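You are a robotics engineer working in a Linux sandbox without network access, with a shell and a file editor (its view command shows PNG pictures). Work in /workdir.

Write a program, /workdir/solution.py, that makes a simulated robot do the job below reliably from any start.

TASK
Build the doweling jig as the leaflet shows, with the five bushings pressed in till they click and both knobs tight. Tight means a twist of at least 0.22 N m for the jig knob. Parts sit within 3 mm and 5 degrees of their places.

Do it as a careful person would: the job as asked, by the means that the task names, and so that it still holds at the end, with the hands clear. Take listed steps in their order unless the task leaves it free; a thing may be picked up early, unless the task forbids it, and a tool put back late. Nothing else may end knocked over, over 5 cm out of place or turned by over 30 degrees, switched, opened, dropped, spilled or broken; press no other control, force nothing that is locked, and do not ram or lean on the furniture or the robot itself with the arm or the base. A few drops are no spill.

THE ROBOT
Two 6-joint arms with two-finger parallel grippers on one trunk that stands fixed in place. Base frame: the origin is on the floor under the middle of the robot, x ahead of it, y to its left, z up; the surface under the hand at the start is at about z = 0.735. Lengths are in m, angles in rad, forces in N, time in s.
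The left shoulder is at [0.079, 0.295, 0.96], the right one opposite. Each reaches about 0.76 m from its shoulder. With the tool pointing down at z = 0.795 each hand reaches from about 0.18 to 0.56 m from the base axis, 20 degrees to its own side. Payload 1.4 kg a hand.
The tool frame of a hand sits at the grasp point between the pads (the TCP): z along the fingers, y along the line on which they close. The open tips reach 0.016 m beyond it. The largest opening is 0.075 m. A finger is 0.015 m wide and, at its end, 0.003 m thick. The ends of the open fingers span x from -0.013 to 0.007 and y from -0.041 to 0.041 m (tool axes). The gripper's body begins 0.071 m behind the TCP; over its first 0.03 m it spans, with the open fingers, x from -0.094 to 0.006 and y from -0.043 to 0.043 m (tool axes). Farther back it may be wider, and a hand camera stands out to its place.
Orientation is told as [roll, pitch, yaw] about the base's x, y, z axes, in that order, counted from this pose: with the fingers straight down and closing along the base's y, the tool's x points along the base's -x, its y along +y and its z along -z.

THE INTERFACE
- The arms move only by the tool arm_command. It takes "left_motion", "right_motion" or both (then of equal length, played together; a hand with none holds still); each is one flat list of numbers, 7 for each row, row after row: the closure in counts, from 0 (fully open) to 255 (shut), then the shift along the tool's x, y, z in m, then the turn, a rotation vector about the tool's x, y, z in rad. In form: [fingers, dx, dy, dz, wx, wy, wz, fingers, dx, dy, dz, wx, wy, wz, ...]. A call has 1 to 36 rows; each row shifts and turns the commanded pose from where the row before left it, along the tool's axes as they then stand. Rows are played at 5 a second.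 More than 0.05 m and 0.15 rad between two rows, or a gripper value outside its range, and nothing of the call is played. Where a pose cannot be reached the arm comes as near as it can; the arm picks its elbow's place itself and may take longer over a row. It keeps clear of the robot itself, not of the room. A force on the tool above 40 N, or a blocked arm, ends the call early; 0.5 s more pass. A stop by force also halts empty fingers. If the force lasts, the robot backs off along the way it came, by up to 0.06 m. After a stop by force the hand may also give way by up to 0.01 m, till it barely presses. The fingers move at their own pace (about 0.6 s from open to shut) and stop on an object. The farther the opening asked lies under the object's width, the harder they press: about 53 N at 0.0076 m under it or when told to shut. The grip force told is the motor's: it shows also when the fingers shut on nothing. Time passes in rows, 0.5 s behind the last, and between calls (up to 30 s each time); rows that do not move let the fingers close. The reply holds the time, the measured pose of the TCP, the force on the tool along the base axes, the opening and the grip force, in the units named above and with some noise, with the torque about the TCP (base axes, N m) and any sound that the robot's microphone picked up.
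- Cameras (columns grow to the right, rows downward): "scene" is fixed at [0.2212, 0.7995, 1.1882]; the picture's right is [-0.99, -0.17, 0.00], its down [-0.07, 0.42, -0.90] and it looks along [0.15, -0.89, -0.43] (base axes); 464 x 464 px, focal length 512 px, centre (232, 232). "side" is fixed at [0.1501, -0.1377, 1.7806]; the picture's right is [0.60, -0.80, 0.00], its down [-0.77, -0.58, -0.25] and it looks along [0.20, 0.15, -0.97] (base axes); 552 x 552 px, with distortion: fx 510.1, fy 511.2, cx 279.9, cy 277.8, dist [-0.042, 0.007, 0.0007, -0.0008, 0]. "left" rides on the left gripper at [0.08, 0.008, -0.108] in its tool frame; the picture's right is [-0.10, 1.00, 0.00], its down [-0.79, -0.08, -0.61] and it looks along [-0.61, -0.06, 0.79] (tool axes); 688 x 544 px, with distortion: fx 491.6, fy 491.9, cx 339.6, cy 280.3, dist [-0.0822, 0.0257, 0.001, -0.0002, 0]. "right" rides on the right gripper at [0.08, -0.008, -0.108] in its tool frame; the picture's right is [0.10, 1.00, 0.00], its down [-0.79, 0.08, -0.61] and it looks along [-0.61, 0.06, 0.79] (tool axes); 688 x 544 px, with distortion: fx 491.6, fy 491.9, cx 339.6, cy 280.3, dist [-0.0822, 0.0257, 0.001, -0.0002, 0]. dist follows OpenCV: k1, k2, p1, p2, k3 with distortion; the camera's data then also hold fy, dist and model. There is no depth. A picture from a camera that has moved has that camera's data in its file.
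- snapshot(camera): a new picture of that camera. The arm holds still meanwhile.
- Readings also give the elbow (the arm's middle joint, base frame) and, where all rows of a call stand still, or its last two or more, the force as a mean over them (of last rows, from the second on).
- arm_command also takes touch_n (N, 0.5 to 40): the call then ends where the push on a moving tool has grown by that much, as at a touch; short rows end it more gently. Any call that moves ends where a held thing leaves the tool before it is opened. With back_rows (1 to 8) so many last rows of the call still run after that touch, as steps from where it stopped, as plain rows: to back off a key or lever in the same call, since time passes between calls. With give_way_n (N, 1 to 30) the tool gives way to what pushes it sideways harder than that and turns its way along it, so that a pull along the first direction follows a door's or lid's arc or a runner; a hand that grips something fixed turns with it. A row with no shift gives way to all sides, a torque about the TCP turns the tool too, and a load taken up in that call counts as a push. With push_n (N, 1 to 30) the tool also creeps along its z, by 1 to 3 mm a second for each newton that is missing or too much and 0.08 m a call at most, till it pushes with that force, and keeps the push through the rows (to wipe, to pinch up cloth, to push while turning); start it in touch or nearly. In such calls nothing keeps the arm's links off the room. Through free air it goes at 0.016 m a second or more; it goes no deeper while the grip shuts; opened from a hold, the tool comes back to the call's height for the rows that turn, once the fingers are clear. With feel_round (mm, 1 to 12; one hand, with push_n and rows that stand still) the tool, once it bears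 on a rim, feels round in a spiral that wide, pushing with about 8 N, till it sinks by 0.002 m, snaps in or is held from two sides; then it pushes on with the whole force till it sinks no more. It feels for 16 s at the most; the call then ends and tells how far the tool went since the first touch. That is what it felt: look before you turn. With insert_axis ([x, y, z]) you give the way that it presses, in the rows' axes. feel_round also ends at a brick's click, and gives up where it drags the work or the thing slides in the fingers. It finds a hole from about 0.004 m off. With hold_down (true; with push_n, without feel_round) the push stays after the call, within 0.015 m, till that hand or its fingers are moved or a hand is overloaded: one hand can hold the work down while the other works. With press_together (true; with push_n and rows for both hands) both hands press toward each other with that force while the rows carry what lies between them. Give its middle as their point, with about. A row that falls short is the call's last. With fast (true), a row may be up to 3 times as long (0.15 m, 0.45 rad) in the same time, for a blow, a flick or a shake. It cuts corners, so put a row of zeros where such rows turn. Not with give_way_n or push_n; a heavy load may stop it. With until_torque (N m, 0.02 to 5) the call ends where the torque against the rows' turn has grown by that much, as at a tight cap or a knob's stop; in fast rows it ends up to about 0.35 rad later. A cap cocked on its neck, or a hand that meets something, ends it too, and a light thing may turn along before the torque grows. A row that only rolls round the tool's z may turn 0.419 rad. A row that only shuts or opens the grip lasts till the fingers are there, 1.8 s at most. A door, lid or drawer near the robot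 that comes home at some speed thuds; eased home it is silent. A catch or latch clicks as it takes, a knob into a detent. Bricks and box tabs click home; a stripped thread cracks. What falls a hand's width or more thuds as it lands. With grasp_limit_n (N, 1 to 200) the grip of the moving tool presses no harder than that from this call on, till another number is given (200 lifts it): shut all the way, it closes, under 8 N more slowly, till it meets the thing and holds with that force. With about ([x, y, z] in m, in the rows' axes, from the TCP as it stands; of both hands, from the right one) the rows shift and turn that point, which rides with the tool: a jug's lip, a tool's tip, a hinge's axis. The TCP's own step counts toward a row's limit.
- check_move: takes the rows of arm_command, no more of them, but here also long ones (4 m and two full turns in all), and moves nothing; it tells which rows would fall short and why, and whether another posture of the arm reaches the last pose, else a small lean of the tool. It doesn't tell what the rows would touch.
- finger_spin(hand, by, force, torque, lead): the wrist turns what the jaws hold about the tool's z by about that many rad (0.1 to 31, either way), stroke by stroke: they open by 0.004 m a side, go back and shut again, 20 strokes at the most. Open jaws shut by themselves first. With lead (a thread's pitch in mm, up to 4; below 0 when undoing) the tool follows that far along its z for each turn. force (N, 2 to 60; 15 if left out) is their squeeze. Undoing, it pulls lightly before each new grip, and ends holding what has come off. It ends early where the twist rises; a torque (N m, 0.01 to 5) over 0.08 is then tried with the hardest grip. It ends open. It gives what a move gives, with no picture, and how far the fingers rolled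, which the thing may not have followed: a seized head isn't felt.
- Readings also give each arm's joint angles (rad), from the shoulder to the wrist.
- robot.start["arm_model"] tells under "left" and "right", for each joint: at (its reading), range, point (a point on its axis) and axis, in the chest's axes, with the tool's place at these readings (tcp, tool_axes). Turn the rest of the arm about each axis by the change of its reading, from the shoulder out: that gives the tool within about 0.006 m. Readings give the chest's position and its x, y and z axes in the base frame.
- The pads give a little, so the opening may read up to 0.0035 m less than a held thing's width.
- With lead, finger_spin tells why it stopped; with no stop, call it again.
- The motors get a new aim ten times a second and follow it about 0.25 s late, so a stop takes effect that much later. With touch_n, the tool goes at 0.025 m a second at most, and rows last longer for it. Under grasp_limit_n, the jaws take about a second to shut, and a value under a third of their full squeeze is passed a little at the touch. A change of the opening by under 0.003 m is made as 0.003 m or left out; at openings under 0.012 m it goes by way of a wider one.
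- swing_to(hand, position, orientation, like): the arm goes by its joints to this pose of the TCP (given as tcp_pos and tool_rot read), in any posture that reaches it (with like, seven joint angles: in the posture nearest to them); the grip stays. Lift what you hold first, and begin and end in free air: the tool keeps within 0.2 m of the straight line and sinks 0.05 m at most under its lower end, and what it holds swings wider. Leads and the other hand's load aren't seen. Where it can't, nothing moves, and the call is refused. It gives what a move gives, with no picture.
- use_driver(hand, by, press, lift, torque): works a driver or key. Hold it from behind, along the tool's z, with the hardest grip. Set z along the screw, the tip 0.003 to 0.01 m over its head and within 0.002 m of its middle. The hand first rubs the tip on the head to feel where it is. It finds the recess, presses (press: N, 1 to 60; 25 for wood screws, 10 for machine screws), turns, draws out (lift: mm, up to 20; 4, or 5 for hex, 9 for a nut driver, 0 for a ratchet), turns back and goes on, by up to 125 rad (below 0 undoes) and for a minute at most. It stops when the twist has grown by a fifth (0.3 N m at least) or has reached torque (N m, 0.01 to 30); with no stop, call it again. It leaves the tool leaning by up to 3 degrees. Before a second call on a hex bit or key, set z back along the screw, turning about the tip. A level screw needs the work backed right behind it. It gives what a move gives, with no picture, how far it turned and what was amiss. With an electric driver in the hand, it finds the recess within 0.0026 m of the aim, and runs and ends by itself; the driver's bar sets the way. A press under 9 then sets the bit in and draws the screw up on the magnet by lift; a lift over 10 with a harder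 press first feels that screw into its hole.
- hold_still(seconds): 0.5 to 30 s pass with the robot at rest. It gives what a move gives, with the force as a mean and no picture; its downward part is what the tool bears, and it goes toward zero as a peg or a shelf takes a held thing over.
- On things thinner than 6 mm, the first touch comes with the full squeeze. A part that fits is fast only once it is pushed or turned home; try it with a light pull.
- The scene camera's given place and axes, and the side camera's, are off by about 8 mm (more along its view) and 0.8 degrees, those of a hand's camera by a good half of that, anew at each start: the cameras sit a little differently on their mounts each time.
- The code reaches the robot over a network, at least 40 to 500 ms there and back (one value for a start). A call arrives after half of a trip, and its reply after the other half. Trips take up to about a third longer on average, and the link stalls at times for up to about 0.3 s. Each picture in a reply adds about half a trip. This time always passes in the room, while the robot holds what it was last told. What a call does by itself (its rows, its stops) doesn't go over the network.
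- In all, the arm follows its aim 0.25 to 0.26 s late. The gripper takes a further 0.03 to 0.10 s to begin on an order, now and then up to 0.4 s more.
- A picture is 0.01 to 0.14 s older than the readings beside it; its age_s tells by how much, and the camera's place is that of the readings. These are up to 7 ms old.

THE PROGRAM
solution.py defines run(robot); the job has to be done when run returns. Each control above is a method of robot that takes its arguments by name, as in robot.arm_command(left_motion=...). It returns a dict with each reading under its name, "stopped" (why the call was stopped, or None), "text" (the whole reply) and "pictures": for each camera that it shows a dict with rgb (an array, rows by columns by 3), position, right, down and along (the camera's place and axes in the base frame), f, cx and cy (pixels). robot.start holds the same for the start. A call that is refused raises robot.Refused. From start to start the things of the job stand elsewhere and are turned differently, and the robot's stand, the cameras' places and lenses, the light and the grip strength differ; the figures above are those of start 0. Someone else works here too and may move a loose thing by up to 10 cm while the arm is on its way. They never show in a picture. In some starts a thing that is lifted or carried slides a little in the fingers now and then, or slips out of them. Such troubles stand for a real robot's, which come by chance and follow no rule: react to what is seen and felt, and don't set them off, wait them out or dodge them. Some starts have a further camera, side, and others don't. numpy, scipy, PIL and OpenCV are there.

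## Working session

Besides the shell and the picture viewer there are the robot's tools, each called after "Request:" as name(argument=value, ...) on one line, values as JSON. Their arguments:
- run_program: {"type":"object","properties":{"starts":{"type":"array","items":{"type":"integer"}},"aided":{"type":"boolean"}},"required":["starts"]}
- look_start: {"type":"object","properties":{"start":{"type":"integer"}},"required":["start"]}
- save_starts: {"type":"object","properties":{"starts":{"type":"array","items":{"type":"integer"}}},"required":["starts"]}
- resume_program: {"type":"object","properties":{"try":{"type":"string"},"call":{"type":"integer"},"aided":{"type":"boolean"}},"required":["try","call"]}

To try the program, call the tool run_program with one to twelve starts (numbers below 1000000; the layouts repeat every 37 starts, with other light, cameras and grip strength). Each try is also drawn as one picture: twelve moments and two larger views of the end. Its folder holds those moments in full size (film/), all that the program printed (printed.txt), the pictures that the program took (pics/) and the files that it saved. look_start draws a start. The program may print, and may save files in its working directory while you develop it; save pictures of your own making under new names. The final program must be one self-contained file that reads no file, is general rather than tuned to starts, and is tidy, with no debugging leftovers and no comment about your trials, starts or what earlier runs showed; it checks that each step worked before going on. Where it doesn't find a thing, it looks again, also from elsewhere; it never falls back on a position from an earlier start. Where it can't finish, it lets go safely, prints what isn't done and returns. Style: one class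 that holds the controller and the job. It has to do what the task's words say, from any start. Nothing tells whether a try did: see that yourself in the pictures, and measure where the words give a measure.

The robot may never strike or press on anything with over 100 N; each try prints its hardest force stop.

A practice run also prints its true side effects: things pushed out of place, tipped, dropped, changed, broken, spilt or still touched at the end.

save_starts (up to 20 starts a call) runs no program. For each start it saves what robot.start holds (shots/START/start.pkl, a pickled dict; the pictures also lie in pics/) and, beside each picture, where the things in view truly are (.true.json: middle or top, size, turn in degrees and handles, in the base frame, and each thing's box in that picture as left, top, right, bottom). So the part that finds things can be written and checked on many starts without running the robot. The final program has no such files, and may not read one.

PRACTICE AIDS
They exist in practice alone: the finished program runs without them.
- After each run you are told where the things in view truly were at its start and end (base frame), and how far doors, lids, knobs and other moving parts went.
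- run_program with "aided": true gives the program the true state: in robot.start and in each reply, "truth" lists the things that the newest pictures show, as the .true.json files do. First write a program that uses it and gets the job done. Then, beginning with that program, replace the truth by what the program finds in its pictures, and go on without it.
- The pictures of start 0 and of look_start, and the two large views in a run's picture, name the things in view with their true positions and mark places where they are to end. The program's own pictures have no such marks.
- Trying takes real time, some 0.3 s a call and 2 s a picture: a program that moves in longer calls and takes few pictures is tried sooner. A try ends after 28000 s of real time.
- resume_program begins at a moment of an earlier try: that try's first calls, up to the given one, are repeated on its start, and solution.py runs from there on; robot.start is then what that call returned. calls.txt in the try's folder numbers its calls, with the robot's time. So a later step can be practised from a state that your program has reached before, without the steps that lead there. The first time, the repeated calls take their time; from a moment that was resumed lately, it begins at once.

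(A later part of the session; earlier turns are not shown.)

```bash
cd /workdir; cat dev/j_job.py dev/g_move.py dev/z_dev.py dev/x_full.py
```

```text
    # ------------------------------------------------------------ the job

    def find_all(self):
        """Looks over the bench till the bed and all the parts are known."""
        while self.surveys < 3 and (len(self.tied) < 2 or any(self.lacking(seat.kind) for seat in self.seats)):
            self.survey()
        if len(self.tied) < 2:
            raise Mishap("the bed was not found")
        spots = [part.frame[:2, 3] for part in self.parts if part.kind != "leaflet"]
        self.bench_area = cv2.convexHull(np.array(spots, np.float32))

    def search(self, kind, spot):
        """Looks for a part around the spot where it was last known, and then all over the bench."""
        for offset in (0, 0), (0.1, 0.1), (0.1, -0.1), (-0.1, -0.1), (-0.1, 0.1):
            if self.lacking(kind):
                views = self.look_at(np.r_[spot[:2] + offset, TABLE], 0.2)
                if views:
                    self.find_large(views, 9) if kind in FOOTPRINTS else self.find_small(views, 9, 12, 2)
        if self.lacking(kind) and self.surveys < 7:
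            self.survey(9)

    def fetch(self, seat):
        """Brings a part to its seat, by way of the bench where its first grip won't do."""
        if not self.loose(seat.kind) and self.surveys < 7:
            self.survey(9)
        for _ in range(4):
            if not self.loose(seat.kind):
                raise Mishap(f"no {seat.kind} was found")
            lift = 6 * MM * (seat.kind in HEADS or seat.kind == "knob")
            goals = np.array([shifted(self.bed.frame @ frame, lift * UP) for frame in seat.frames])
            move = self.plan(self.loose(seat.kind), goals, seat.entry + 0.012 - lift)
            if not np.isfinite(move.cost):
                self.push(self.loose(seat.kind)[self.random.integers(len(self.loose(seat.kind)))])
            self.pick(move)
            if move.stage is None:
                self.insert(move, seat)
                if seat.kind == "knob":
                    self.start_knob(move, seat)
                return self.leave_seated(move, seat)
            self.put_down(move, move.stage)
        raise Mishap(f"no good grip on the {seat.kind} was found")

    def recover(self, mishap, seat):
        """Gets the hands empty and clear, and finds again what was lost; it may have dropped into the seat."""
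        lost = getattr(mishap, "part", None)
        if lost and lost is not self.bed:
            last, dropped = inverse(self.bed.frame) @ self.where(lost), lost.parent in HANDS
            self.parts = [part for part in self.parts if part is not lost]
            self.carried = None
        for hand in HANDS:
            if self.tool(hand)[2, 3] < TABLE + 0.15:
                self.relax(hand)
                self.rise(hand, 0.03 if self.margin(hand, shifted(self.tool(hand), 0.03 * UP)) > 0.03 else 0.01)
        if self.carried:
            self.put_down(self.carried, self.carried.origin)
        if lost is self.bed:
            self.loosen(self.bed, on_bench(0.06, 0.3))
            self.survey()
        elif lost:
            at_seat = norm((last - seat.frames[0])[:2, 3]) < 0.012
            if not (at_seat and dropped):
                self.search(lost.kind, place(self.bed.frame, last[:3, 3]))
            if at_seat and self.lacking(lost.kind):
                self.parts.append(lost)
                seat.part, seat.frame = lost, self.seat_frame(seat, np.argmax(seat.frames[:, :3, 0] @ last[:3, 0]))
                self.suppose_seated(seat)
                self.confirm(seat)

    def fit(self, seat):
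        """Does one step of the leaflet; after a mishap it goes on from what then is the case."""
        last, self.heard = None, ""
        for _ in range(8):
            try:
                if last:
                    print(f"Trying again: {last}.")
                    self.recover(last, seat)
                if seat.part is None:
                    self.fetch(seat)
                if seat.kind in HEADS:
                    self.press(seat)
                if seat.kind == "knob":
                    self.screw_down(seat)
                seat.done = True
                return
            except Mishap as mishap:
                last = mishap
        raise last

    def build(self):
        try:
            self.find_all()
            for seat in self.seats:
                self.fit(seat)
        except Mishap as mishap:
            print(f"Stopped: {mishap}.")
        with suppress(Mishap):
            if self.carried:
                self.put_down(self.carried, self.carried.origin)
        for hand in HANDS:
            with suppress(Mishap):
                self.park(hand)
        undone = [seat.kind for seat in self.seats if not seat.done]
        print("Not done: " + ", ".join(undone) + "." if undone else "The jig is built.")


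def run(robot):
    JigBuilder(robot).build()

    # ------------------------------------------------------------ moving

    def call(self, control, **arguments):
        try:
            self.reading = getattr(self.robot, control)(**arguments)
        except self.robot.Refused as refusal:
            raise Mishap(f"a move was refused ({refusal})") from refusal
        self.heard += "".join(line for line in self.reading["text"].splitlines() if line.startswith("heard"))
        return self.reading["stopped"]

    def as_read(self, hand, tool):
        """What the tool reads when it truly has this pose."""
        return chain(hand, self.joints_for(hand, tool))[0]

    def loaded(self, hand, tool, point, force):
        """The joints to command so that the soft arm, held at this pose, pushes on a point with this force."""
        joints = self.joints_for(hand, tool)
        _, points, directions = self.true_chain(hand, joints)
        return joints + np.cross(directions, point - points) @ force / STIFFNESS

    def rows(self, hand, aims, step=0.045, straight=True, fast=False):
        """Rows that lead the hand's command through these poses, straight or by its joints."""
        here, rows = self.command[hand], []
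        for aim in aims:
            start, whole, joints = here, twist_between(here, aim), solve_joints(hand, np.array([here, aim]))
            longest = np.array([step, 0.148]) * (2.2 if fast else 1)
            count = int(max(np.linalg.norm(whole.reshape(2, 3), axis=1) / longest)) + 1
            while True:
                way = [start] + [twisted(start, whole * share) if straight else chain(hand, (1 - share, share) @ joints)[0]
                                 for share in np.arange(1, count) / count] + [aim]
                steps = np.array([twist_between(np.eye(4), inverse(a) @ b) for a, b in zip(way, way[1:])])
                if (np.linalg.norm(steps.reshape(-1, 2, 3), axis=2) < longest * (1.08, 1)).all():
                    break
                count, straight = count + 1, straight or count > 80
            here, rows = aim, rows + steps.tolist()
        return rows

    def play(self, rows, rest=1, **options):
        """Plays rows ({hand: rows}) and a few still ones behind them. Returns why it stopped early, or None."""
        count = max(map(len, rows.values())) + rest
        for first in range(0, count, 36):
            batch = {hand: np.array((own + [[0.0] * 6] * count)[:count][first:first + 36]) for hand, own in rows.items()}
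            motions = {hand + "_motion": np.insert(own, 0, self.closure[hand], 1).ravel().tolist() for hand, own in batch.items()}
            stopped = self.call("arm_command", **motions, **options)
            for hand, own in batch.items():
                for row in own:
                    self.command[hand] = self.command[hand] @ pose(row[:3], rot(row[3:]))
                if stopped or "out of reach" in self.reading["text"]:
                    self.command[hand] = self.read_tool(hand)
            if stopped and self.carried and "left the tool" in stopped:
                raise Lost(self.carried.part, f"the {self.carried.part.kind} slipped out")
            if stopped:
                return stopped

    def steer(self, hand, aims, step=0.015, rest=1):
        """Moves the command on by as much as the tool has to go to pass through these true poses."""
        here = self.read_tool(hand)
        aims = [twisted(here, self.lead(hand) + twist_between(here, self.as_read(hand, aim))) for aim in aims]
        return self.play({hand: self.rows(hand, aims, step)}, rest)

    def lead(self, hand):
        """How far the command is shifted and turned beyond the tool; the soft arm pushes in proportion."""
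        return twist_between(self.read_tool(hand), self.command[hand])

    def relax(self, hand):
        """Takes the command back to where the tool is."""
        self.play({hand: self.rows(hand, [self.read_tool(hand)], 0.02)})

    def look(self, hand):
        view = self.make_view(hand, self.robot.snapshot(camera=hand)["pictures"][hand])
        self.renew_play(hand, view.joints)
        self.mask_gripper(view)
        view.unexplained = self.unexplained(view)
        return view

    def set_jaws(self, hand, width):
        self.closure[hand] = float(np.clip(255 * (1 - width / OPEN), 0, 255))

    def work_jaws(self, hand, width):
        self.set_jaws(hand, width)
        self.play({hand: []}, rest=2)
        return self.reading[hand + "_gripper_width"]

    def lifted(self, hand, tool, points, height):
        """A pose in reach, about above this one, at which all the hand's points are so high over the bench."""
        raised = shifted(tool, UP * max(TABLE + height - place(tool, points)[:, 2].min(), 0))
        inward = (shoulder(hand) - tool[:3, 3]) * (1, 1, 0)
        tries = np.array([shifted(raised, inward / norm(inward) * pull) for pull in (0, 0.02, 0.05, 0.08, -0.03, 0.12, -0.07, 0.16)])
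        return tries[np.argmax(np.minimum(self.margin(hand, tries), 0.08))]

    def travel(self, hand, goal):
        """Takes the hand and what it holds through free air to this pose."""
        held = self.held_by(hand)
        points, slack = gripper_points(max(self.reading[hand + "_gripper_width"], OPEN * (1 - self.closure[hand] / 255)))
        for part in held:
            body = points_on(part.shape)
            points, slack = np.vstack([points, place(part.frame, body)]), np.r_[slack, np.full(len(body), 2 * MM)]
        start, best = self.tool(hand), None
        for height in 0, 0.08, 0.14, 0.18, 0.23:
            stops = [self.lifted(hand, end, points, height) for end in (start, goal) if height] + [goal]
            postures = [self.joints(hand)] + [self.joints_for(hand, stop) for stop in stops]
            way = np.array([self.true_chain(hand, joints)[0] for a, b in zip(postures, postures[1:])
                            for joints in np.linspace(a, b, 2 + int(abs(b - a).max() / 0.04))])
            swept = points @ way[:, :3, :3].swapaxes(1, 2) + way[:, None, :3, 3]
            room = self.room(swept, slack, held)
            needed = np.min([room[end] + np.linalg.norm((swept - swept[end]) * (0.7, 0.7, 0.1), axis=2).min(1) for end in (0, -1)], 0)
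            spare = min((room - np.minimum(needed, 0.028)).min() + 3 * MM, 0)
            if best is None or spare > best[0]:
                best = spare, stops
            if spare == 0:
                break
        stops = [stop for stop, last in zip(best[1], [start] + best[1]) if stop is goal or norm(twist_between(last, stop)) > 5 * MM]
        if self.play({hand: self.rows(hand, np.repeat([self.as_read(hand, stop) for stop in stops], 2, 0), straight=False)}, rest=0):
            raise Mishap(f"the {hand} arm was stopped on its way")
        if norm(self.lead(hand)[:3]) > 0.025:
            self.command[hand] = self.read_tool(hand)

    def settle(self, hand, aim, across, along, points=((0, 0, 0.01),), step=0.015):
        """Works the soft arm up to this pose, till these points of the tool's frame are near enough across and along
        the vertical. Each try allows a little more. Returns whether it got there."""
        for allowed in np.linspace(1, 3, 9):
            miss = place(self.tool(hand), points) - place(aim, points)
            if norm(self.lead(hand)[:3]) > 0.014:
                self.relax(hand)
                raise Mishap(f"something is in the way of the {hand} hand")
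            if np.hypot(miss[:, 0], miss[:, 1]).max() < allowed * across and abs(miss[:, 2]).max() < allowed * along:
                return True
            self.steer(hand, [aim], step)
        return False

    def park(self, hand):
        """Takes the hand out of the way."""
        parked = pose((0.24, 0.42 * SIDE[hand], 0.99), rot_z(0.5 * SIDE[hand]) @ DOWN)
        if norm(self.tool(hand)[:3, 3] - parked[:3, 3]) > 0.04:
            self.travel(hand, parked)

    def go_to(self, hand, goal):
        self.park(HANDS[hand == "left"])
        self.travel(hand, goal)

    def look_at(self, spot, distance):
        """Points a hand at the spot from about this far and takes a view, if any pose allows it."""
        tools = np.concatenate([facing(spot, ALL_ROUND, range(-45, 31, 15)) @ pose((0, 0, -away)) for away in (distance, distance + 0.04)])
        options = []
        for hand in HANDS:
            eyes = (tools @ self.mount[hand])[:, :3, 3]
            steep = (eyes - spot)[:, 2] / np.linalg.norm(eyes - spot, axis=1)
            way = abs(solve_joints(hand, tools) - self.joints(hand)).max(1)
            costs = self.rate(hand, tools, OPEN, None, 0.02) + 4 * (1 - steep) + 0.15 * way + 8 * np.linalg.norm(eyes - spot, axis=1)
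            options += [(costs[index], hand, index, eyes[index]) for index in np.flatnonzero(np.isfinite(costs))]
        around = spot + 0.012 * np.array([[1, 0, 0.5], [-1, 0, 0.5], [0, 1, 0.5], [0, -1, 0.5]])
        options = [(cost + self.hidden(around, eye, None).sum(), hand, index) for cost, hand, index, eye in sorted(options)[:60]]
        if not options:
            return []
        _, hand, index = min(options)
        self.set_jaws(hand, OPEN)
        self.go_to(hand, tools[index])
        self.play({hand: []}, rest=1)
        return [self.look(hand)]


# ==== development only ====
import pickle as _pk, time as _time, os as _os, re as _re
np.set_printoptions(precision=2, suppress=True, linewidth=170)
class Spy:
    def __init__(s, robot, n=0):
        s.r=robot; s.start=robot.start; s.Refused=robot.Refused; s.n=n; s.f=open('log.pkl','wb'); s.put('start',{},robot.start); s.truth=robot.start.get('truth')
    def put(s,name,kw,o):
        o=dict(o); o['pictures']={k:{a:b for a,b in p.items() if a!='rgb'} for k,p in o.get('pictures',{}).items()}; o.pop('arm_model',None)
        _pk.dump((s.n,name,kw,o),s.f); s.f.flush()
    def __getattr__(s,name):
        def f(**kw):
            o=getattr(s.r,name)(**kw); s.n+=1; s.put(name,kw,o)
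            if o.get('truth'): s.truth=o['truth']
            return o
        return f
START=int(_re.findall(r'start(\d+)',_os.getcwd())[-1]) if 'start' in _os.getcwd() else 0
_NAMES={'jig bed':'bed','jig fence':'fence','jig stop':'stop','guide bar':'bar','turned spacer':'spacer','thick jig washer':'washer','small drill bushing':'small bushing','medium drill bushing':'medium bushing','large drill bushing':'large bushing','jig knob':'knob','bushing holder':'holder'}
_LOCKS=[]; _NOTES=open('notes.txt','w')
class Dev(JigBuilder):
    def find_bed(s,views):
        import fcntl
        if not _LOCKS: _LOCKS.append(open(f'/tmp/lock{START%3}','w')); fcntl.flock(_LOCKS[0],fcntl.LOCK_EX)
        super().find_bed(views)
    quiet=False; trace_calls=False
    def note(s,*a): print(f"[{s.robot.n} {s.reading['t']:.0f}s]",*a,file=_NOTES,flush=True)
    def call(s,control,**kw):
        r=super().call(control,**kw); extra=[l for l in s.reading['text'].split('\n') if not _re.match(r'(t:|left_|right_|chest|left joints|right joints|stops so far)',l)]
        if r or extra: s.note('  !',control,r,extra)
        s.watch()
        return r
    def sight(s,view,part,needed=0.4):
        a=s.where(part,view); t=s.true_chain(view.hand,view.joints)[0]; r=super().sight(view,part,needed); b=s.where(part,view); t2=s.true_chain(view.hand,view.joints)[0]
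        if not s.quiet:
            d=twist_between(inverse(t)@a,inverse(t2)@b); s.note(f'  sight {part.kind} {r:.2f} in tool',d[:3]/MM,d[3:]/DEG)
            s.shown=(view,)
            if part.kind not in('bed','spacer') or part.parent is not s.bed and part is not s.bed or r<.7: s.draw(view)
        return r
    def draw(s,view):
        im=view.rgb[...,::-1].copy()
        for p in s.parts:
            e=s.visible_edges(view,p)[:2]
            if len(e[0]):
                for u in trace(view,s.camera(view),s.where(p,view),*e)[1]: cv2.circle(im,tuple(int(k) for k in np.round(u).clip(-9,1e4)),0,(255,0,255),-1)
        cv2.imwrite(f'v{view.n:03d}.jpg',im[::-1,::-1],[1,93])
    def look(s,hand):
        v=super().look(hand); v.n=s.robot.n
        if not s.quiet: _pk.dump((s.state(),{k:x for k,x in vars(v).items() if k in('hand','joints','width','focal','centre','rgb','n')}),open(f'view{v.n:03d}.pkl','wb'))
        return v
    def state(s):
        return _pk.dumps({k:v for k,v in vars(s).items() if k not in('robot','reading','shown','views','close')}|{'reading':{k:v for k,v in s.reading.items() if k not in('pictures','arm_model')}})
    def checkpoint(s,tag):
        open(f'cp{s.robot.n:03d}.pkl','wb').write(s.state()); s.note('== checkpoint',tag)
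    @classmethod
    def restore(c,robot,run,n):
        s=c.__new__(c); s.robot=Spy(robot,n); vars(s).update(_pk.load(open(f'/workdir/runs/{run}/cp{n:03d}.pkl','rb')))
        for p in s.parts: p.shape=SHAPES.get(p.kind,p.shape)
        if not hasattr(s,'command'): s.command={h:s.read_tool(h) for h in HANDS}
        return s
    seen_truth={}
    def watch(s):
        pass
    def true_of(s,part):
        T=[t for t in s.robot.truth or [] if _NAMES.get(t['name'])==part.kind]
        if not T: return ''
        t=min(T,key=lambda t:norm(t['centre']-s.where(part)[:3,3])); return f"TRUE {t['centre']} y{t['yaw']} t{t['tilt']}"
    def survey(s,ways=1):
        s.quiet=True; t=_time.time()
        try: super().survey(ways)
        finally:
            s.quiet=False; s.close=s.shown=None
            while _LOCKS: _LOCKS.pop().close()
            import gc,ctypes; gc.collect(); ctypes.CDLL(None).malloc_trim(0)
        s.note('survey',round(_time.time()-t),'s real; lacking',[k for k in list(SHAPES) if s.lacking(k)])
    def look_at(s,spot,d):
        q=s.quiet; s.quiet=False; V=super().look_at(spot,d); s.quiet=q; s.note('  look_at',spot,d,[v.hand for v in V]); s.close=V; return V
    def best_sightings(s,views,spot,kinds,ways=1):
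        r=super().best_sightings(views,spot,kinds,ways)
        if len(views)==1 and r and r[0].score>.2: s.note('   sightings',spot[:2],[(k.kind[:6],round(float(k.score),2)) for k in r[:3]])
        return r
    def accept(s,views,g):
        q=s.quiet; s.quiet=len(views)>1; super().accept(views,g); s.quiet=q; s.note('  found',g.kind,round(float(g.score),2),s.parts[-1].frame[:3,3]*1000)
    def identify(s,views,kind,frames,reach):
        r=super().identify(views,kind,frames,reach); s.last_score=r.score; return r
    last_score=-1
    def plan_push(s,part):
        r=super().plan_push(part); s.note('plan_push',r[0],r[1],r[3],s.true_of(part)); return r
    def holds_fast(s,hand):
        a=s.tool(hand)[2,3]; r=super().holds_fast(hand); s.note('  pull',r,f'{(s.tool(hand)[2,3]-a)/MM:.1f}',s.reading[hand+'_force'],s.true_of(s.carried.part),[(t['centre'],t['tilt']) for t in s.robot.truth or [] if t['name']=='jig bed']); return r
    def refind(s,view,part):
        try: super().refind(view,part)
        finally: s.note('  refind',part.kind,round(float(s.last_score),2),s.true_of(part))
    def plan(s,parts,goals,rise):
        t=_time.time(); m=super().plan(parts,goals,rise)
        if np.isfinite(m.cost): s.note('plan',m.part.kind,m.hand,f'cost {m.cost:.1f} stage',m.stage is not None and m.stage[:2,3],f'lean {np.arccos(-(s.where(m.part)@m.take)[2,2])/DEG:.0f}>{np.arccos(-m.hold[2,2])/DEG:.0f} roll {m.roll/DEG:.0f} aslant {m.aslant} {_time.time()-t:.0f}s')
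        return m
    def pick(s,m):
        try: super().pick(m)
        finally: s.note('  picked',m.part.kind,f"width {s.reading[m.hand+'_gripper_width']/MM:.1f}/{m.width/MM:.0f}",s.reading[m.hand+'_grasp_force'])
    bias=0
    def feed(s,m,goal,entry,end,*a):
        n=s.robot.n; e=twist_between(goal,s.where(m.part)); b=np.zeros(3)
        if s.bias and not a and not hasattr(m,'biased'):
            m.biased=1; b=s.bias*MM*rot_z(s.random.uniform(0,7))[:,0]; goal=shifted(goal,b); s.settle(m.hand,shifted(goal,(entry+2*MM)*UP)@inverse(m.part.frame),.6*MM,1.5*MM)
        s.track=[]; s.tracked=(m,goal); h=super().feed(m,goal,entry,end,*a); s.tracked=None; e2=twist_between(goal,s.where(m.part))
        s.note(f'  feed {s.robot.n-n} calls from',e[:3]/MM,e[3:]/DEG,'to',e2[:3]/MM,s.reading[m.hand+'_force'],s.true_of(m.part))
        s.note('   track',m.part.kind,'bias',b[:2]/MM,' '.join(s.track)); return h
    tracked=None
    def play(s,rows,rest=1,**o):
        r=super().play(rows,rest,**o)
        if s.tracked:
            m,goal=s.tracked; ends=leading_points(m.part.kind); d=(place(s.where(m.part),ends)-place(goal,ends))/MM
            s.track.append(f"S({d[:,0].mean():.1f},{d[:,1].mean():.1f}){d[:,2].max():.1f}" if len(rows[m.hand])>6 else f"{d[:,2].max():.1f}")
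        return r
    def stroke(s,hand,axis,angle,piece,force,limit):
        r=super().stroke(hand,axis,angle,piece,force,limit); s.note(f'  stroke {r[0]/DEG:.0f}/{angle/DEG:.0f} F{force}',r[1],[(t['centre'][2],t['yaw']) for t in s.robot.truth or [] if t['name']=='jig bed' or t['name']=='jig knob' and t['centre'][2]>.8]); return r
    def lean_on(s,hand,tools,point,force,rest=2,**o):
        r=super().lean_on(hand,tools,point,force,rest,**o)
        if s.closure[hand]==255 and s.reading[hand+'_gripper_width']<0.01: s.note('  press',force,s.reading[hand+'_force'],(s.tool(hand)-tools[0])[:3,3]/MM,f'lean {np.arccos(-tools[0][2,2])/DEG:.0f}')
        return r
    def fit(s,seat):
        if not seat.done: s.checkpoint(seat.kind); super().fit(seat)
    def find_all(s):
        if s.bench_area is None: super().find_all()
    def recover(s,m,seat):
        s.note('MISHAP',m); super().recover(m,seat)
    def check_hold(s,m):
        g=m.grasp; q=s.quiet; v=super().check_hold(m)
        if m.grasp is not g: t=twist_between(g,m.grasp); s.note('  SLID',t[:3]/MM,t[3:]/DEG,s.true_of(m.part))
        return v
def run(robot):
    import traceback
    J=Dev(Spy(robot))
    try: J.build()
    except Exception: print(traceback.format_exc()[-700:])
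    
```

```bash
cd /workdir; cat tmp/p5.py tmp/t14.py tmp/t13.py tmp/ed.py; ps aux | grep -v "ps aux" | head -20
```

```text
exec(open('/workdir/dev/lab.py').read())
s=int(sys.argv[1]); J=truth_scene(s); SS=seats()
p=[p for p in J.parts if p.kind=='stop'][0]; p.parent=J.bed; p.frame=SS[0].frames[0]
p=[p for p in J.parts if p.kind=='fence'][0]; g=rest_of(p).grip; S=SS[1]; goals=J.bed.frame@S.frames
for h in HANDS:
    T=J.taking_costs(h,p,g,p.frame[None])[:,0]; t=T.min(0); P=J.placing_costs(h,p,g,goals,S.entry+.012,np.isfinite(t)).min(0)
    for i in np.argsort(t)[:14]:
        if np.isfinite(t[i]):
            tool=p.frame@g.take[i]; pts,sl=gripper_points(g.opening[i]); q=place(tool,pts); r=J.room(q[:,None],sl[:,None],[p])
            print(h,f'take {T[0,i]:.1f}/{T[1,i]:.1f} grip {g.cost[i]:.1f} seat {P[i]:.1f} x{g.hold[i][0,3]/MM:.0f} z',tool[:3,2],'roll',round(np.arcsin(g.take[i][1,2]/np.hypot(*g.take[i][1:3,2]))/DEG),f'open {g.opening[i]/MM:.0f} bend {solve_joints(h,shifted(tool,HOVER*UP))[2]+ELBOW_BEND:.2f} room {r.min()/MM:.1f} at',pts[r.argmin()]/MM,q[r.argmin()])
exec(open('/workdir/dev/lab.py').read())
for s in map(int,sys.argv[1:]):
    J=truth_scene(s); out=[]; t0=time.time()
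    for S in seats()[:2]:
        goals=J.bed.frame@S.frames
        c=[p for p in J.parts if p.kind==S.kind and p.parent is None]; out.append(f'{S.kind} {c[0].frame[0,3]:.2f},{c[0].frame[1,3]:.2f}')
        for k in range(3):
            m=J.plan(c,goals,S.entry+0.012)
            if np.isfinite(m.cost):
                t=m.part.frame@m.take; b=solve_joints(m.hand,shifted(t,HOVER*(-t[:3,2] if m.aslant else UP)))[2]+ELBOW_BEND
                out.append(f"{m.hand[0]}{m.cost:.1f} roll{m.roll/DEG:.0f} lean{np.arccos(-t[2,2])/DEG:.0f} b{b:.2f}")
            if np.isfinite(m.cost) and m.stage is not None: m.part.frame=m.stage; out.append('>')
            else: break
        p=c[0]
        if not np.isfinite(m.cost): out.append('****')
        p.parent=J.bed; p.frame=S.frames[0]
    print(s,f'bed {J.bed.frame[0,3]:.2f}',' '.join(out),f'{time.time()-t0:.0f}s',flush=True)
exec(open('/workdir/dev/lab.py').read())
for s in map(int,sys.argv[1:]):
    J=truth_scene(s); out=[]; t0=time.time()
    for S in seats():
        goals=J.bed.frame@S.frames; lift=0.006*('bushing' in S.kind)+0.008*(S.kind=='knob'); goals[:,2,3]+=lift
        c=[p for p in J.parts if p.kind==S.kind and p.parent is None]
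        if not c: out.append(S.kind[:3]+':none'); continue
        for k in range(3):
            m=J.plan(c,goals,S.entry+0.012-lift)
            if np.isfinite(m.cost) and m.stage is not None: m.part.frame=m.stage; out.append(f'[{m.hand[0]}{m.cost:.1f}>')
            else: break
        p=m.part if np.isfinite(m.cost) else c[0]
        if not np.isfinite(m.cost): out.append(f'**{S.kind}{p.frame[:2,3]} take:'+''.join(h[0] for h in HANDS if np.isfinite(J.taking_costs(h,p,rest_of(p).grip,p.frame[None])).any()))
        else: out.append(f"{m.hand[0]}{m.cost:.1f}"+f"({np.arccos(-m.hold[2,2])/DEG*np.sign(-m.hold[2,0]):.0f})"*(S.kind in HEADS))
        p.parent=J.bed; p.frame=S.frames[0]
    print(s,' '.join(out),f'{time.time()-t0:.0f}s',flush=True)
def sub(f,a,b,n=1):
    p='/workdir/dev/'+f; s=open(p).read()
    assert s.count(a)>=1 and (n==0 or s.count(a)==n),(f,s.count(a),a[:70])
    open(p,'w').write(s.replace(a,b))
def between(f,a,b,new):
    p='/workdir/dev/'+f; s=open(p).read(); assert s.count(a)==1,(f,s.count(a),a); i=s.index(a); j=s.index(b,i+1) if b else len(s)
    open(p,'w').write(s[:i]+new+s[j:])
USER       PID %CPU %MEM    VSZ   RSS TTY      STAT START   TIME COMMAND
root         1  0.6  0.3  67956 15000 ?        S<Ll Dec26   4:52 /process_api --firecracker-init --addr 0.0.0.0:2024 --max-ws-buffer-size 32768 --block-local-connections --log-vsock-port 5002 --control-vsock-port 5001 --listen-vsock-port 2024 --tcp-readiness-only --auth-required
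root         2  0.0  0.0      0     0 ?        S    Dec26   0:00 [kthreadd]
root         3  0.0  0.0      0     0 ?        S    Dec26   0:00 [pool_workqueue_release]
root         4  0.0  0.0      0     0 ?        I<   Dec26   0:00 [kworker/R-rcu_gp]
root         5  0.0  0.0      0     0 ?        I<   Dec26   0:00 [kworker/R-sync_wq]
root         6  0.0  0.0      0     0 ?        I<   Dec26   0:00 [kworker/R-kvfree_rcu_reclaim]
root         7  0.0  0.0      0     0 ?        I<   Dec26   0:00 [kworker/R-slub_flushwq]
root         8  0.0  0.0      0     0 ?        I<   Dec26   0:00 [kworker/R-netns]
root        10  0.0  0.0      0     0 ?        I<   Dec26   0:00 [kworker/0:0H-kblockd]
root        13  0.0  0.0      0     0 ?        I<   Dec26   0:00 [kworker/R-mm_percpu_wq]
root        14  0.0  0.0      0     0 ?        S    Dec26   0:00 [ksoftirqd/0]
root        15  0.0  0.0      0     0 ?        I    Dec26   0:07 [rcu_preempt]
root        16  0.0  0.0      0     0 ?        S    Dec26   0:00 [rcu_exp_par_gp_kthread_worker/0]
root        17  0.0  0.0      0     0 ?        S    Dec26   0:00 [rcu_exp_gp_kthread_worker]
root        18  0.0  0.0      0     0 ?        S    Dec26   0:00 [migration/0]
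root        19  0.0  0.0      0     0 ?        I<   Dec26   0:00 [kworker/R-vmap_drain]
root        20  0.0  0.0      0     0 ?        I<   Dec26   0:00 [kworker/R-vmap_drain_helpers]
root        21  0.0  0.0      0     0 ?        S    Dec26   0:00 [cpuhp/0]
root        22  0.0  0.0      0     0 ?        S    Dec26   0:00 [cpuhp/1]
```

```bash
cd /workdir; export OMP_NUM_THREADS=1; cat dev/lab.py; python3 tmp/p5.py 3; python3 tmp/t14.py 3; cat dev/f_find.py
```

```text
import sys,pickle,time,glob,os
D='/workdir/dev/'
FILES=sorted(glob.glob(D+'[a-m]_*.py'))
exec(compile(''.join(open(f).read() for f in FILES),'sol','exec'))
np.set_printoptions(precision=2,suppress=True,linewidth=170)
TRUTH=pickle.load(open('/workdir/tmp/T.pkl','rb'))
NAMES={'jig bed':'bed','jig fence':'fence','jig stop':'stop','guide bar':'bar','turned spacer':'spacer','thick jig washer':'washer','small drill bushing':'small bushing','medium drill bushing':'medium bushing','large drill bushing':'large bushing','jig knob':'knob','bushing holder':'holder'}
def fake(start): return JigBuilder(Record(start=start))
def load_view(J,l):
    h=l['hand']; J.reading=dict(J.reading); J.reading.update({h+'_tcp_pos':l['p'],h+'_tool_rot':l['rpy'],h+'_gripper_width':l['w']})
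    return J.make_view(h,l['pic'])
def overlay(J,view,sc=1,parts=None,flip=True):
    im=cv2.resize(view.rgb,None,fx=sc,fy=sc,interpolation=cv2.INTER_CUBIC)[...,::-1].copy()
    for p in parts or (J.parts+[new_part('fingers',np.eye(4),view.hand)]*(view.width>0.07)):
        e=J.visible_edges(view,p)[:2]
        if len(e[0])==0: continue
        for u in trace(view,J.camera(view),J.where(p,view),*e)[1]:
            cv2.circle(im,tuple(int(k) for k in np.round((u+0.5)*sc-0.5).clip(-9,1e4)),int(sc>2),(255,0,0),-1)
    return im[::-1,::-1].copy() if flip else im
def sheet(ims,cols,out='/workdir/tmp/m.png'):
    H=max(i.shape[0] for i in ims);W=max(i.shape[1] for i in ims)
    ims=[np.pad(i,((0,H-i.shape[0]),(0,W-i.shape[1]),(0,0))) for i in ims]
    while len(ims)%cols: ims.append(ims[0]*0)
    cv2.imwrite(out,np.vstack([np.hstack(ims[i:i+cols]) for i in range(0,len(ims),cols)]))
def load_log(run):
    out=[]; f=open(f'/workdir/runs/{run}/log.pkl','rb')
    files=sorted([g for g in glob.glob(f'/workdir/runs/{run}/pics/*.png') if g.endswith(('left.png','right.png'))],key=lambda g:(int(os.path.basename(g).split('_')[0]),g))
    while True:
        try: out.append(pickle.load(f))
        except EOFError: break
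    shots=[e for e in out if e[1]=='snapshot' and e[2]['camera'] in HANDS]
    for e,g in zip(shots[::-1],files[::-1]): e[3]['pictures'][e[2]['camera']]['file']=g
    for h,g in zip(HANDS,files):
        if h in out[0][3]['pictures']: out[0][3]['pictures'][h]['file']=g
    return out
def with_rgb(o):
    o=dict(o); o['pictures']={k:dict(p,rgb=cv2.imread(p['file'])[...,::-1].copy()) for k,p in o['pictures'].items() if 'file' in p}; return o
def survey_views(run,count=12):
    L=load_log(run); J=fake(with_rgb(L[0][3])); V=[]
    for n,name,kw,o in L[1:]:
        if name=='snapshot':
            h=kw['camera']; V.append(J.make_view(h,with_rgb(o)['pictures'][h]))
            if len(V)==count: break
        elif 'left_tcp_pos' in o: J.reading=o
    return J,V
def truth_frame(t):
    k=NAMES[t['name']]; c=np.array(t['centre']); yaw=t['yaw']*DEG
    if k=='stop': yaw+=np.pi/2
    if 'bushing' in k: return shifted(pose(axes=rot_z(yaw+np.pi))@RESTS[k][0].frame,(*c[:2],0))
    return pose((*c[:2],TABLE),rot_z(yaw))
def truth_scene(s):
    J=fake(pickle.load(open('/workdir/shots/6/start.pkl','rb')))
    for t in TRUTH[s]:
        k=NAMES.get(t['name'])
        if k=='bed': J.bed.frame=truth_frame(t)
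        elif k: J.add(new_part(k,truth_frame(t)),on_bench(.001,.01))
    J.bench_area=cv2.convexHull(np.array([p.frame[:2,3] for p in J.parts],np.float32))
    J.span=min(p.frame[1,3] for p in J.parts),max(p.frame[1,3] for p in J.parts)
    return J
def load_state(run,n):
    st,v=pickle.load(open(f'/workdir/runs/{run}/view{n:03d}.pkl','rb')); J=JigBuilder.__new__(JigBuilder); vars(J).update(pickle.loads(st))
    for p in J.parts: p.shape=SHAPES.get(p.kind,p.shape)
    view=Record(**v,fields={},free=np.ones(v['rgb'].shape[:2],np.uint8),tones=develop(dict(rgb=v['rgb'],f=500,cx=0,cy=0)).tones); J.mask_gripper(view)
    return J,view
def crop(J,view,point,half=50,sc=4,parts=None):
    c=project(view,J.camera(view),point); im=overlay(J,view,sc,parts,False) if parts!=[] else cv2.resize(view.rgb[...,::-1].copy(),None,fx=sc,fy=sc,interpolation=cv2.INTER_CUBIC)
    return cv2.getRectSubPix(im,(2*half*sc,2*half*sc),tuple(float(k) for k in np.clip(c,0,(687,543))*sc))[::-1,::-1].copy()
def unpack(item):
    J=JigBuilder.__new__(JigBuilder); vars(J).update(pickle.loads(item[0])); V=[]
    for p in J.parts: p.shape=SHAPES.get(p.kind,p.shape)
    for v in item[1]:
        view=Record(**v,fields={},free=np.ones(v['rgb'].shape[:2],np.uint8),tones=develop(dict(rgb=v['rgb'],f=500,cx=0,cy=0)).tones); J.mask_gripper(view); view.unexplained=J.unexplained(view); V.append(view)
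    return J,V,item[2]
right take 4.7/4.8 grip 3.6 seat inf x68 z [ 0.43  0.21 -0.88] roll 25 open 37 bend 0.62 room 6.5 at [ -5.35 -18.67  16.  ] [ 0.66 -0.17  0.74]
right take 4.8/4.9 grip 3.6 seat inf x68 z [ 0.43  0.3  -0.85] roll 25 open 37 bend 0.63 room 6.5 at [ -5.35 -18.67  16.  ] [ 0.66 -0.17  0.74]
right take 4.8/4.9 grip 3.6 seat inf x67 z [ 0.43  0.13 -0.89] roll 25 open 37 bend 0.60 room 6.5 at [ -5.35 -18.67  16.  ] [ 0.66 -0.17  0.74]
right take 4.8/inf grip 4.2 seat inf x44 z [ 0.52  0.37 -0.77] roll 32 open 39 bend 0.81 room 0.6 at [  7.    34.33 -33.  ] [ 0.63 -0.16  0.77]
right take 4.9/5.1 grip 3.6 seat inf x69 z [ 0.43  0.38 -0.82] roll 25 open 37 bend 0.62 room 5.5 at [-37.48 -30.4  -45.  ] [ 0.63 -0.22  0.78]
right take 4.9/inf grip 4.5 seat inf x67 z [ 0.53  0.03 -0.84] roll 32 open 39 bend 0.87 room 2.1 at [  7.   -29.77 -22.  ] [ 0.63 -0.16  0.77]
right take 4.9/inf grip 4.5 seat inf x67 z [ 0.54  0.12 -0.84] roll 32 open 39 bend 0.89 room 2.2 at [  7.   -29.77 -22.  ] [ 0.63 -0.16  0.77]
right take 4.9/5.0 grip 4.2 seat inf x44 z [ 0.53  0.29 -0.8 ] roll 32 open 39 bend 0.75 room 2.0 at [  7.    34.33 -33.  ] [ 0.63 -0.16  0.77]
right take 4.9/inf grip 4.5 seat inf x68 z [ 0.54  0.2  -0.82] roll 32 open 39 bend 0.90 room 2.3 at [  7.   -29.77 -22.  ] [ 0.63 -0.16  0.77]
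right take 4.9/inf grip 4.5 seat inf x66 z [ 0.53 -0.06 -0.85] roll 32 open 39 bend 0.83 room 2.1 at [  7.   -29.77 -22.  ] [ 0.63 -0.16  0.77]
right take 4.9/inf grip 4.5 seat inf x68 z [ 0.53  0.29 -0.8 ] roll 32 open 39 bend 0.89 room 2.0 at [-11.26 -31.39 -33.  ] [ 0.63 -0.19  0.77]
right take 5.0/5.0 grip 3.6 seat inf x72 z [ 0.43  0.38 -0.82] roll 25 open 37 bend 0.60 room 5.8 at [  7.    33.29 -33.  ] [ 0.63 -0.19  0.78]
right take 5.0/inf grip 4.5 seat inf x72 z [ 0.53  0.29 -0.8 ] roll 32 open 39 bend 0.84 room 2.0 at [  7.    34.33 -33.  ] [ 0.62 -0.19  0.77]
right take 5.0/5.0 grip 3.6 seat inf x67 z [ 0.43  0.04 -0.9 ] roll 25 open 37 bend 0.56 room 6.5 at [ -5.35 -18.67  16.  ] [ 0.66 -0.17  0.74]
3 bed 0.58 stop 0.69,-0.32 r6.9 roll25 lean42 b0.72 fence 0.68,-0.10 r12.1 roll32 lean40 b0.81 > r6.0 roll0 lean0 b1.33 > r6.0 roll0 lean0 b1.33 > 11s

    # ------------------------------------------------------------ finding things

    def unexplained(self, view, but=()):
        """The pixels that show neither the gripper nor a known thing."""
        camera, free = self.camera(view), view.free.copy()
        for part in self.parts:
            for solid in part.shape[:1 + 4 * (part is self.bed) + 3 * (part.kind in HEADS)] * (part not in but):
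                corners = place(self.where(part, view), corners_of(solid))
                if local(camera, corners)[:, 2].min() > 0.02:
                    paint_out(free, project(view, camera, corners), 7)
        return free

    def bench_map(self, views, height, but=()):
        """Seen from above: how much the bench at this height looks like wood or any solid thing, how pale and how rich
        in edges it is, and where that is known. Things already found are left out."""
        points = bench_at(height)
        total = np.zeros((*points.shape[:2], 5), np.float32)
        for view in views:
            camera = self.camera(view)
            free = view.unexplained = self.unexplained(view, but)
            pixels, away = project(view, camera, points), camera[:3, 3] - points
            distance = np.linalg.norm(away, axis=2)
            weight = sample(free, pixels, cv2.INTER_NEAREST) * (away[..., 2] > 0.5 * distance) * away[..., 2] / distance**3
            weight[weight > 0] *= ~crossed(PLINTH, points[weight > 0], camera[:3, 3], 5 * MM)
            if weight.any():
                colour = np.log(sample(cv2.blur(view.rgb, (3, 3)), pixels) + np.float32(10))
                warmth, light = colour[..., 0] - colour[..., 2], colour[..., 1]
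                warmth -= np.percentile(warmth[weight > 0], 15)
                light -= np.median(light[(weight > 0) & (warmth < 0.04)])
                edges = sample(cv2.GaussianBlur(np.linalg.norm(edge_field(view, 0), axis=2)**2, (0, 0), 3), pixels)
                layers = np.dstack([(warmth - 0.07) / 0.08, (light - 0.18) / 0.1, (-light - 0.25) / 0.2, 7 * edges, np.ones_like(light)])
                total += weight[..., None] * layers.clip(0, 1)
        warm, pale, dark, edgy = (total[..., :4] / (total[..., 4:] + 1e-9)).transpose(2, 0, 1)
        return Record(wood=np.maximum(warm, pale), solid=np.maximum(warm, dark), pale=pale, edgy=edgy, known=total[..., 4] > 0)

    def bed_guesses(self, view):
        """The frames at which the bed may lie, by the patches of wood in a view."""
        bench = self.bench_map([view], 0.02, but=self.parts)
        peaks = footprint_peaks(bench.wood, bench.known, (0.285, 0.115), np.arange(0, np.pi, 4 * DEG), 2)
        frames = [pose((x, y, TABLE), rot_z(turn)) for _, x, y, yaw in peaks for turn in (yaw, yaw + np.pi)]
        return [frame for frame in frames + [self.bed.frame] if frame[:3, 0] @ self.bed.frame[:3, 0] > 0.5] if self.tied else frames

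    def find_bed(self, views):
        """Finds the bed, and which way round it lies, in the views of one hand, whose own errors may still be unknown.
        Of the guesses that fit one view it keeps the one that the others bear out best."""
        def fit(view):
            self.renew_play(view.hand, view.joints)
            return self.sight(view, self.bed, 0.5), len(self.visible_edges(view, self.bed)[0])

        before, guesses, best = self.memory(), [], (0.68, None)
        for view, frame in [(view, frame) for view in views for frame in self.bed_guesses(view)]:
            self.bed.frame = self.bed.frame if self.tied else frame
            self.nudge(view, self.bed, frame)
            guesses.append((fit(view), view, self.memory()))
            self.recall(before)
        for first, seen_in, memory in sorted(guesses, key=lambda guess: -guess[0][0] * guess[0][1] / (guess[0][1] + 15))[:5]:
            self.recall(memory)
            shares, counts = np.transpose([first] + [fit(view) for view in views if view is not seen_in])
            if shares @ counts / (counts.sum() + 40) > best[0]:
                best = shares @ counts / (counts.sum() + 40), self.memory()
        self.recall(best[1] or before)
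        if best[1]:
            self.tied.add(views[0].hand)
        for view in views:
            view.fields = {}

    def best_views(self, views, spot, count=3):
        """The views that show this spot of the bench best."""
        around = spot + 0.014 * np.array([[0, 0, 0], [1, 0, 0], [-1, 0, 0], [0, 1, 0], [0, -1, 0]])
        rated = []
        for view in views:
            camera = self.camera(view)
            eye = camera[:3, 3]
            shown = in_view(view, project(view, camera, around))
            shown[shown] = ~self.hidden(around[shown], eye, view)
            if shown.sum() >= 3:
                rated.append((shown.mean()**2 * (eye[2] - spot[2])**0.5 / norm(eye - spot)**1.5, len(rated), view))
        return [view for rating, _, view in sorted(rated, reverse=True)[:count] if rating > 0.45 * max(rated)[0]]

    def match(self, views, kind, frames, reach, together=True):
        """Shifts each frame along the bench, by up to reach, to where its edges fit best: (score, frame), best first."""
        shifts, found = np.mgrid[-7:8, -7:8].reshape(2, -1).T * reach / 7, []
        for frame in frames:
            scores, total = [np.zeros(len(shifts))], 20
            for view in views:
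                (*edges, shown), camera = self.visible_edges(view, new_part(kind, frame)), self.camera(view)
                if len(edges[0]) >= 15:
                    spots, pixels, normals = trace(view, camera, frame, *edges)
                    moved = pixels + np.einsum("nik,tk->tni", pixel_motion(view, camera, spots)[..., :2], shifts)
                    blur = 3 if reach / 7 * view.focal[0] / norm(camera[:3, 3] - frame[:3, 3]) > 2.4 else 1.5 if together else 1
                    scores.append(field_score(view, blur, moved, normals) * len(spots))
                    total += len(spots) * (1 if kind in FOOTPRINTS else max(1, 0.8 / shown))
            score = np.sum(scores, 0)
            found.append(((score.max() if together else np.max(scores, 1).sum()) / total, shifted(frame, np.r_[shifts[score.argmax()], 0])))
        return sorted(found, key=lambda pair: -pair[0])

    def surroundings(self, view, kind, frame):
        """How many stray edges lie just around the thing, how much better it stands out from the bench than its
        border does, and its colour against the bench: lightness, redness and yellowness, as logs of ratios."""
        camera = self.camera(view)
        eye, outside = local(frame, camera[:3, 3]), np.ones_like(view.free)
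        for solid in SHAPES[kind]:
            if solid.kind != "ring":
                paint_out(outside, project(view, camera, place(frame, corners_of(solid))), 1)
        scale = view.focal[0] / norm(eye)
        x, y, width, height = cv2.boundingRect(1 - outside)
        box = np.s_[max(y - 45, 0):y + height + 45, max(x - 45, 0):x + width + 45]
        out, inward = (cv2.distanceTransform(mask, cv2.DIST_L2, 3) for mask in (outside[box], 1 - outside[box]))
        free, colour = view.unexplained[box] > 0, np.log(cv2.blur(view.rgb[box], (3, 3)) + 8.0) @ TINTS
        own, border = free & (inward > 0.8 * MM * scale), free & (out > 1.5 + MM * scale) & (out < 1.5 + 5 * MM * scale)
        ground = colour[free & (out > 8 * MM * scale) & (out < 45)]
        if min(own.sum(), border.sum(), len(ground)) < 10:
            return np.full(5, np.nan)
        colour -= np.median(ground[ground[:, 1] + ground[:, 2] <= np.median(ground[:, 1] + ground[:, 2])], 0)
        odd = np.minimum(np.linalg.norm(colour / (0.6, 0.035, 0.045), axis=2), 1)
        stray = (np.linalg.norm(edge_field(view, 0)[box][border], axis=1)**4).sum() / ((out > 0) & (out < 1.2)).sum()
        return np.r_[stray, odd[own].mean() - odd[border].mean(), np.median(colour[own], 0)]

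    def identify(self, views, kind, frames, reach):
        """The likeliest place of a thing of this kind that lies about like one of the frames: its score and frame."""
        best = Record(score=-1.0, kind=kind, frame=frames[0])
        coarse = self.match(views, kind, frames, reach)
        for score, frame in coarse[:6]:
            if score > max(0.12, coarse[0][0] - 0.15):
                turns = np.linspace(-6, 6, 5) * DEG * np.sqrt(min(1, 0.03 / RADIUS[kind])) if len(frames) > 1 else [0]
                score, frame = self.match(views, kind, [twisted(frame, np.r_[np.zeros(5), turn]) for turn in turns], 2.5 * MM, False)[0]
                looks = np.array([self.surroundings(view, kind, frame) for view in views])
                if np.isfinite(looks).any() and not self.taken(frame):
                    looks = np.nanmean(looks, 0)
                    low, high = np.reshape(COLOURS[kind], (3, 2)).T
                    off_colour = np.maximum(np.maximum(low - looks[2:], looks[2:] - high), 0) @ (0.4, 1.5, 1.2)
                    total = score * (1 + 1.4 * looks[1]) - 0.22 * looks[0] - off_colour
                    if total > best.score:
                        best = Record(score=total, kind=kind, frame=frame, feat=np.r_[score,0,off_colour,looks])
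        return best

    def best_sightings(self, views, spot, kinds, ways=1):
        """For each kind and way to rest: how well it explains what these views show at a spot. Best first."""
        views = self.best_views(views, spot + (TABLE + 0.01) * UP)
        found = [self.identify(views, kind, laid_out(way, spot), 0.014 + 0.005 * (RADIUS[kind] > 0.035))
                 for kind in kinds for way in RESTS[kind][:ways]]
        return sorted(found, key=lambda sighting: -sighting.score)

    def taken(self, frame):
        """Whether a known thing is already there."""
        spot = place(frame, [(0, 0, 2 * MM)])
        return any(distance_to(part.shape, local(self.where(part), spot))[0] < 6 * MM for part in self.parts)

    def accept(self, views, sighting):
        """Takes the sighted thing into what is believed."""
        part = self.add(new_part(sighting.kind, sighting.frame), on_bench(2 * MM, 0.1 * MM / RADIUS[sighting.kind] * 12))
        for view in self.best_views(views, sighting.frame[:3, 3] + 0.02 * UP, 3 + 5 * (part.kind in FOOTPRINTS)):
            self.renew_play(view.hand, view.joints)
            self.sight(view, part, 0.55)
        for view in views:
            view.unexplained = self.unexplained(view)
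        self.span = min(self.span[0], part.frame[1, 3]), max(self.span[1], part.frame[1, 3])

    def find_large(self, views, ways=1):
        """Finds the long parts and the holder."""
        bench = self.bench_map(views, 0.012)
        for kind in filter(self.lacking, FOOTPRINTS):
            peaks = footprint_peaks(bench.wood, bench.known, FOOTPRINTS[kind], np.arange(0, np.pi, 4 * DEG), 4)
            found = [self.identify(self.best_views(views, np.array([x, y, TABLE + 0.02])), kind,
                                   [pose((x, y, 0), rot_z(yaw + turn * DEG)) @ way.frame for turn in range(-6, 7, 2)], 0.011)
                     for _, x, y, yaw in peaks for way in RESTS[kind][:min(ways, 3)]]
            best = max(found, key=lambda sighting: sighting.score, default=None)
            if best and best.score > SURE:
                self.accept(views, best)

    def find_small(self, views, ways=1, count=60, looks=8):
        """Finds the small parts that are lacking; goes for a close look at those that the views leave in doubt."""
        def kinds():
            return [kind for kind in RESTS if kind not in FOOTPRINTS and self.lacking(kind)]

        bench = self.bench_map(views, 0.008)
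        wanted = (abs(BENCH - self.bed.frame[:2, 3]) < (0.4, 0.56)).all(2) & (BENCH[..., 0] < 0.78)
        doubtful = []
        for rank, spot in enumerate(blobs(bench, wanted)[:count]):
            for best in self.best_sightings(views, spot, kinds(), ways)[:1]:
                if best.score > SURE:
                    self.accept(views, best)
                elif best.score > 0.2:
                    doubtful.append((best.score - 0.004 * rank, best.frame))
        for _, frame in sorted(doubtful, key=lambda pair: -pair[0]):
            if looks and kinds() and not self.taken(frame):
                looks -= 1
                for view in self.look_at(frame[:3, 3], 0.1):
                    best = self.best_sightings([view], frame[:3, 3] * (1, 1, 0), kinds(), ways)[0]
                    if best.score > LIKELY:
                        self.accept([view], best)

    def survey(self, ways=1):
        """Looks over the whole bench with both hands, each time from somewhat other places."""
        offset, views = SURVEY_OFFSETS[self.surveys % len(SURVEY_OFFSETS)], []
        for hand in HANDS:
            self.set_jaws(hand, OPEN)
            if self.surveys:
                self.park(hand)
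        self.surveys += 1
        for lookouts in zip(*LOOKOUTS.values()):
            aims = {hand: within_range(hand, pose(np.add(at[:3], offset), rot_z(at[4]) @ rot_y(at[3]) @ DOWN))
                    for hand, at in zip(HANDS, lookouts)}
            self.play({hand: self.rows(hand, [aim], straight=False) for hand, aim in aims.items()}, rest=2)
            views += [self.look(hand) for hand in HANDS]
        for hand in HANDS[::-1]:
            own = [view for view in views if view.hand == hand]
            if self.surveys == 1:
                self.fit_camera(own)
            self.find_bed(own)
        views = [view for view in views if view.hand in self.tied]
        if views:
            leaflet = leaflet_in(self.bench_map(views, 0), self.bed.frame[0, 3] + 0.12)
            if leaflet is not None and self.lacking("leaflet"):
                self.add(new_part("leaflet", leaflet), np.zeros(6))
            self.find_large(views, ways)
            self.find_small(views, ways)
```

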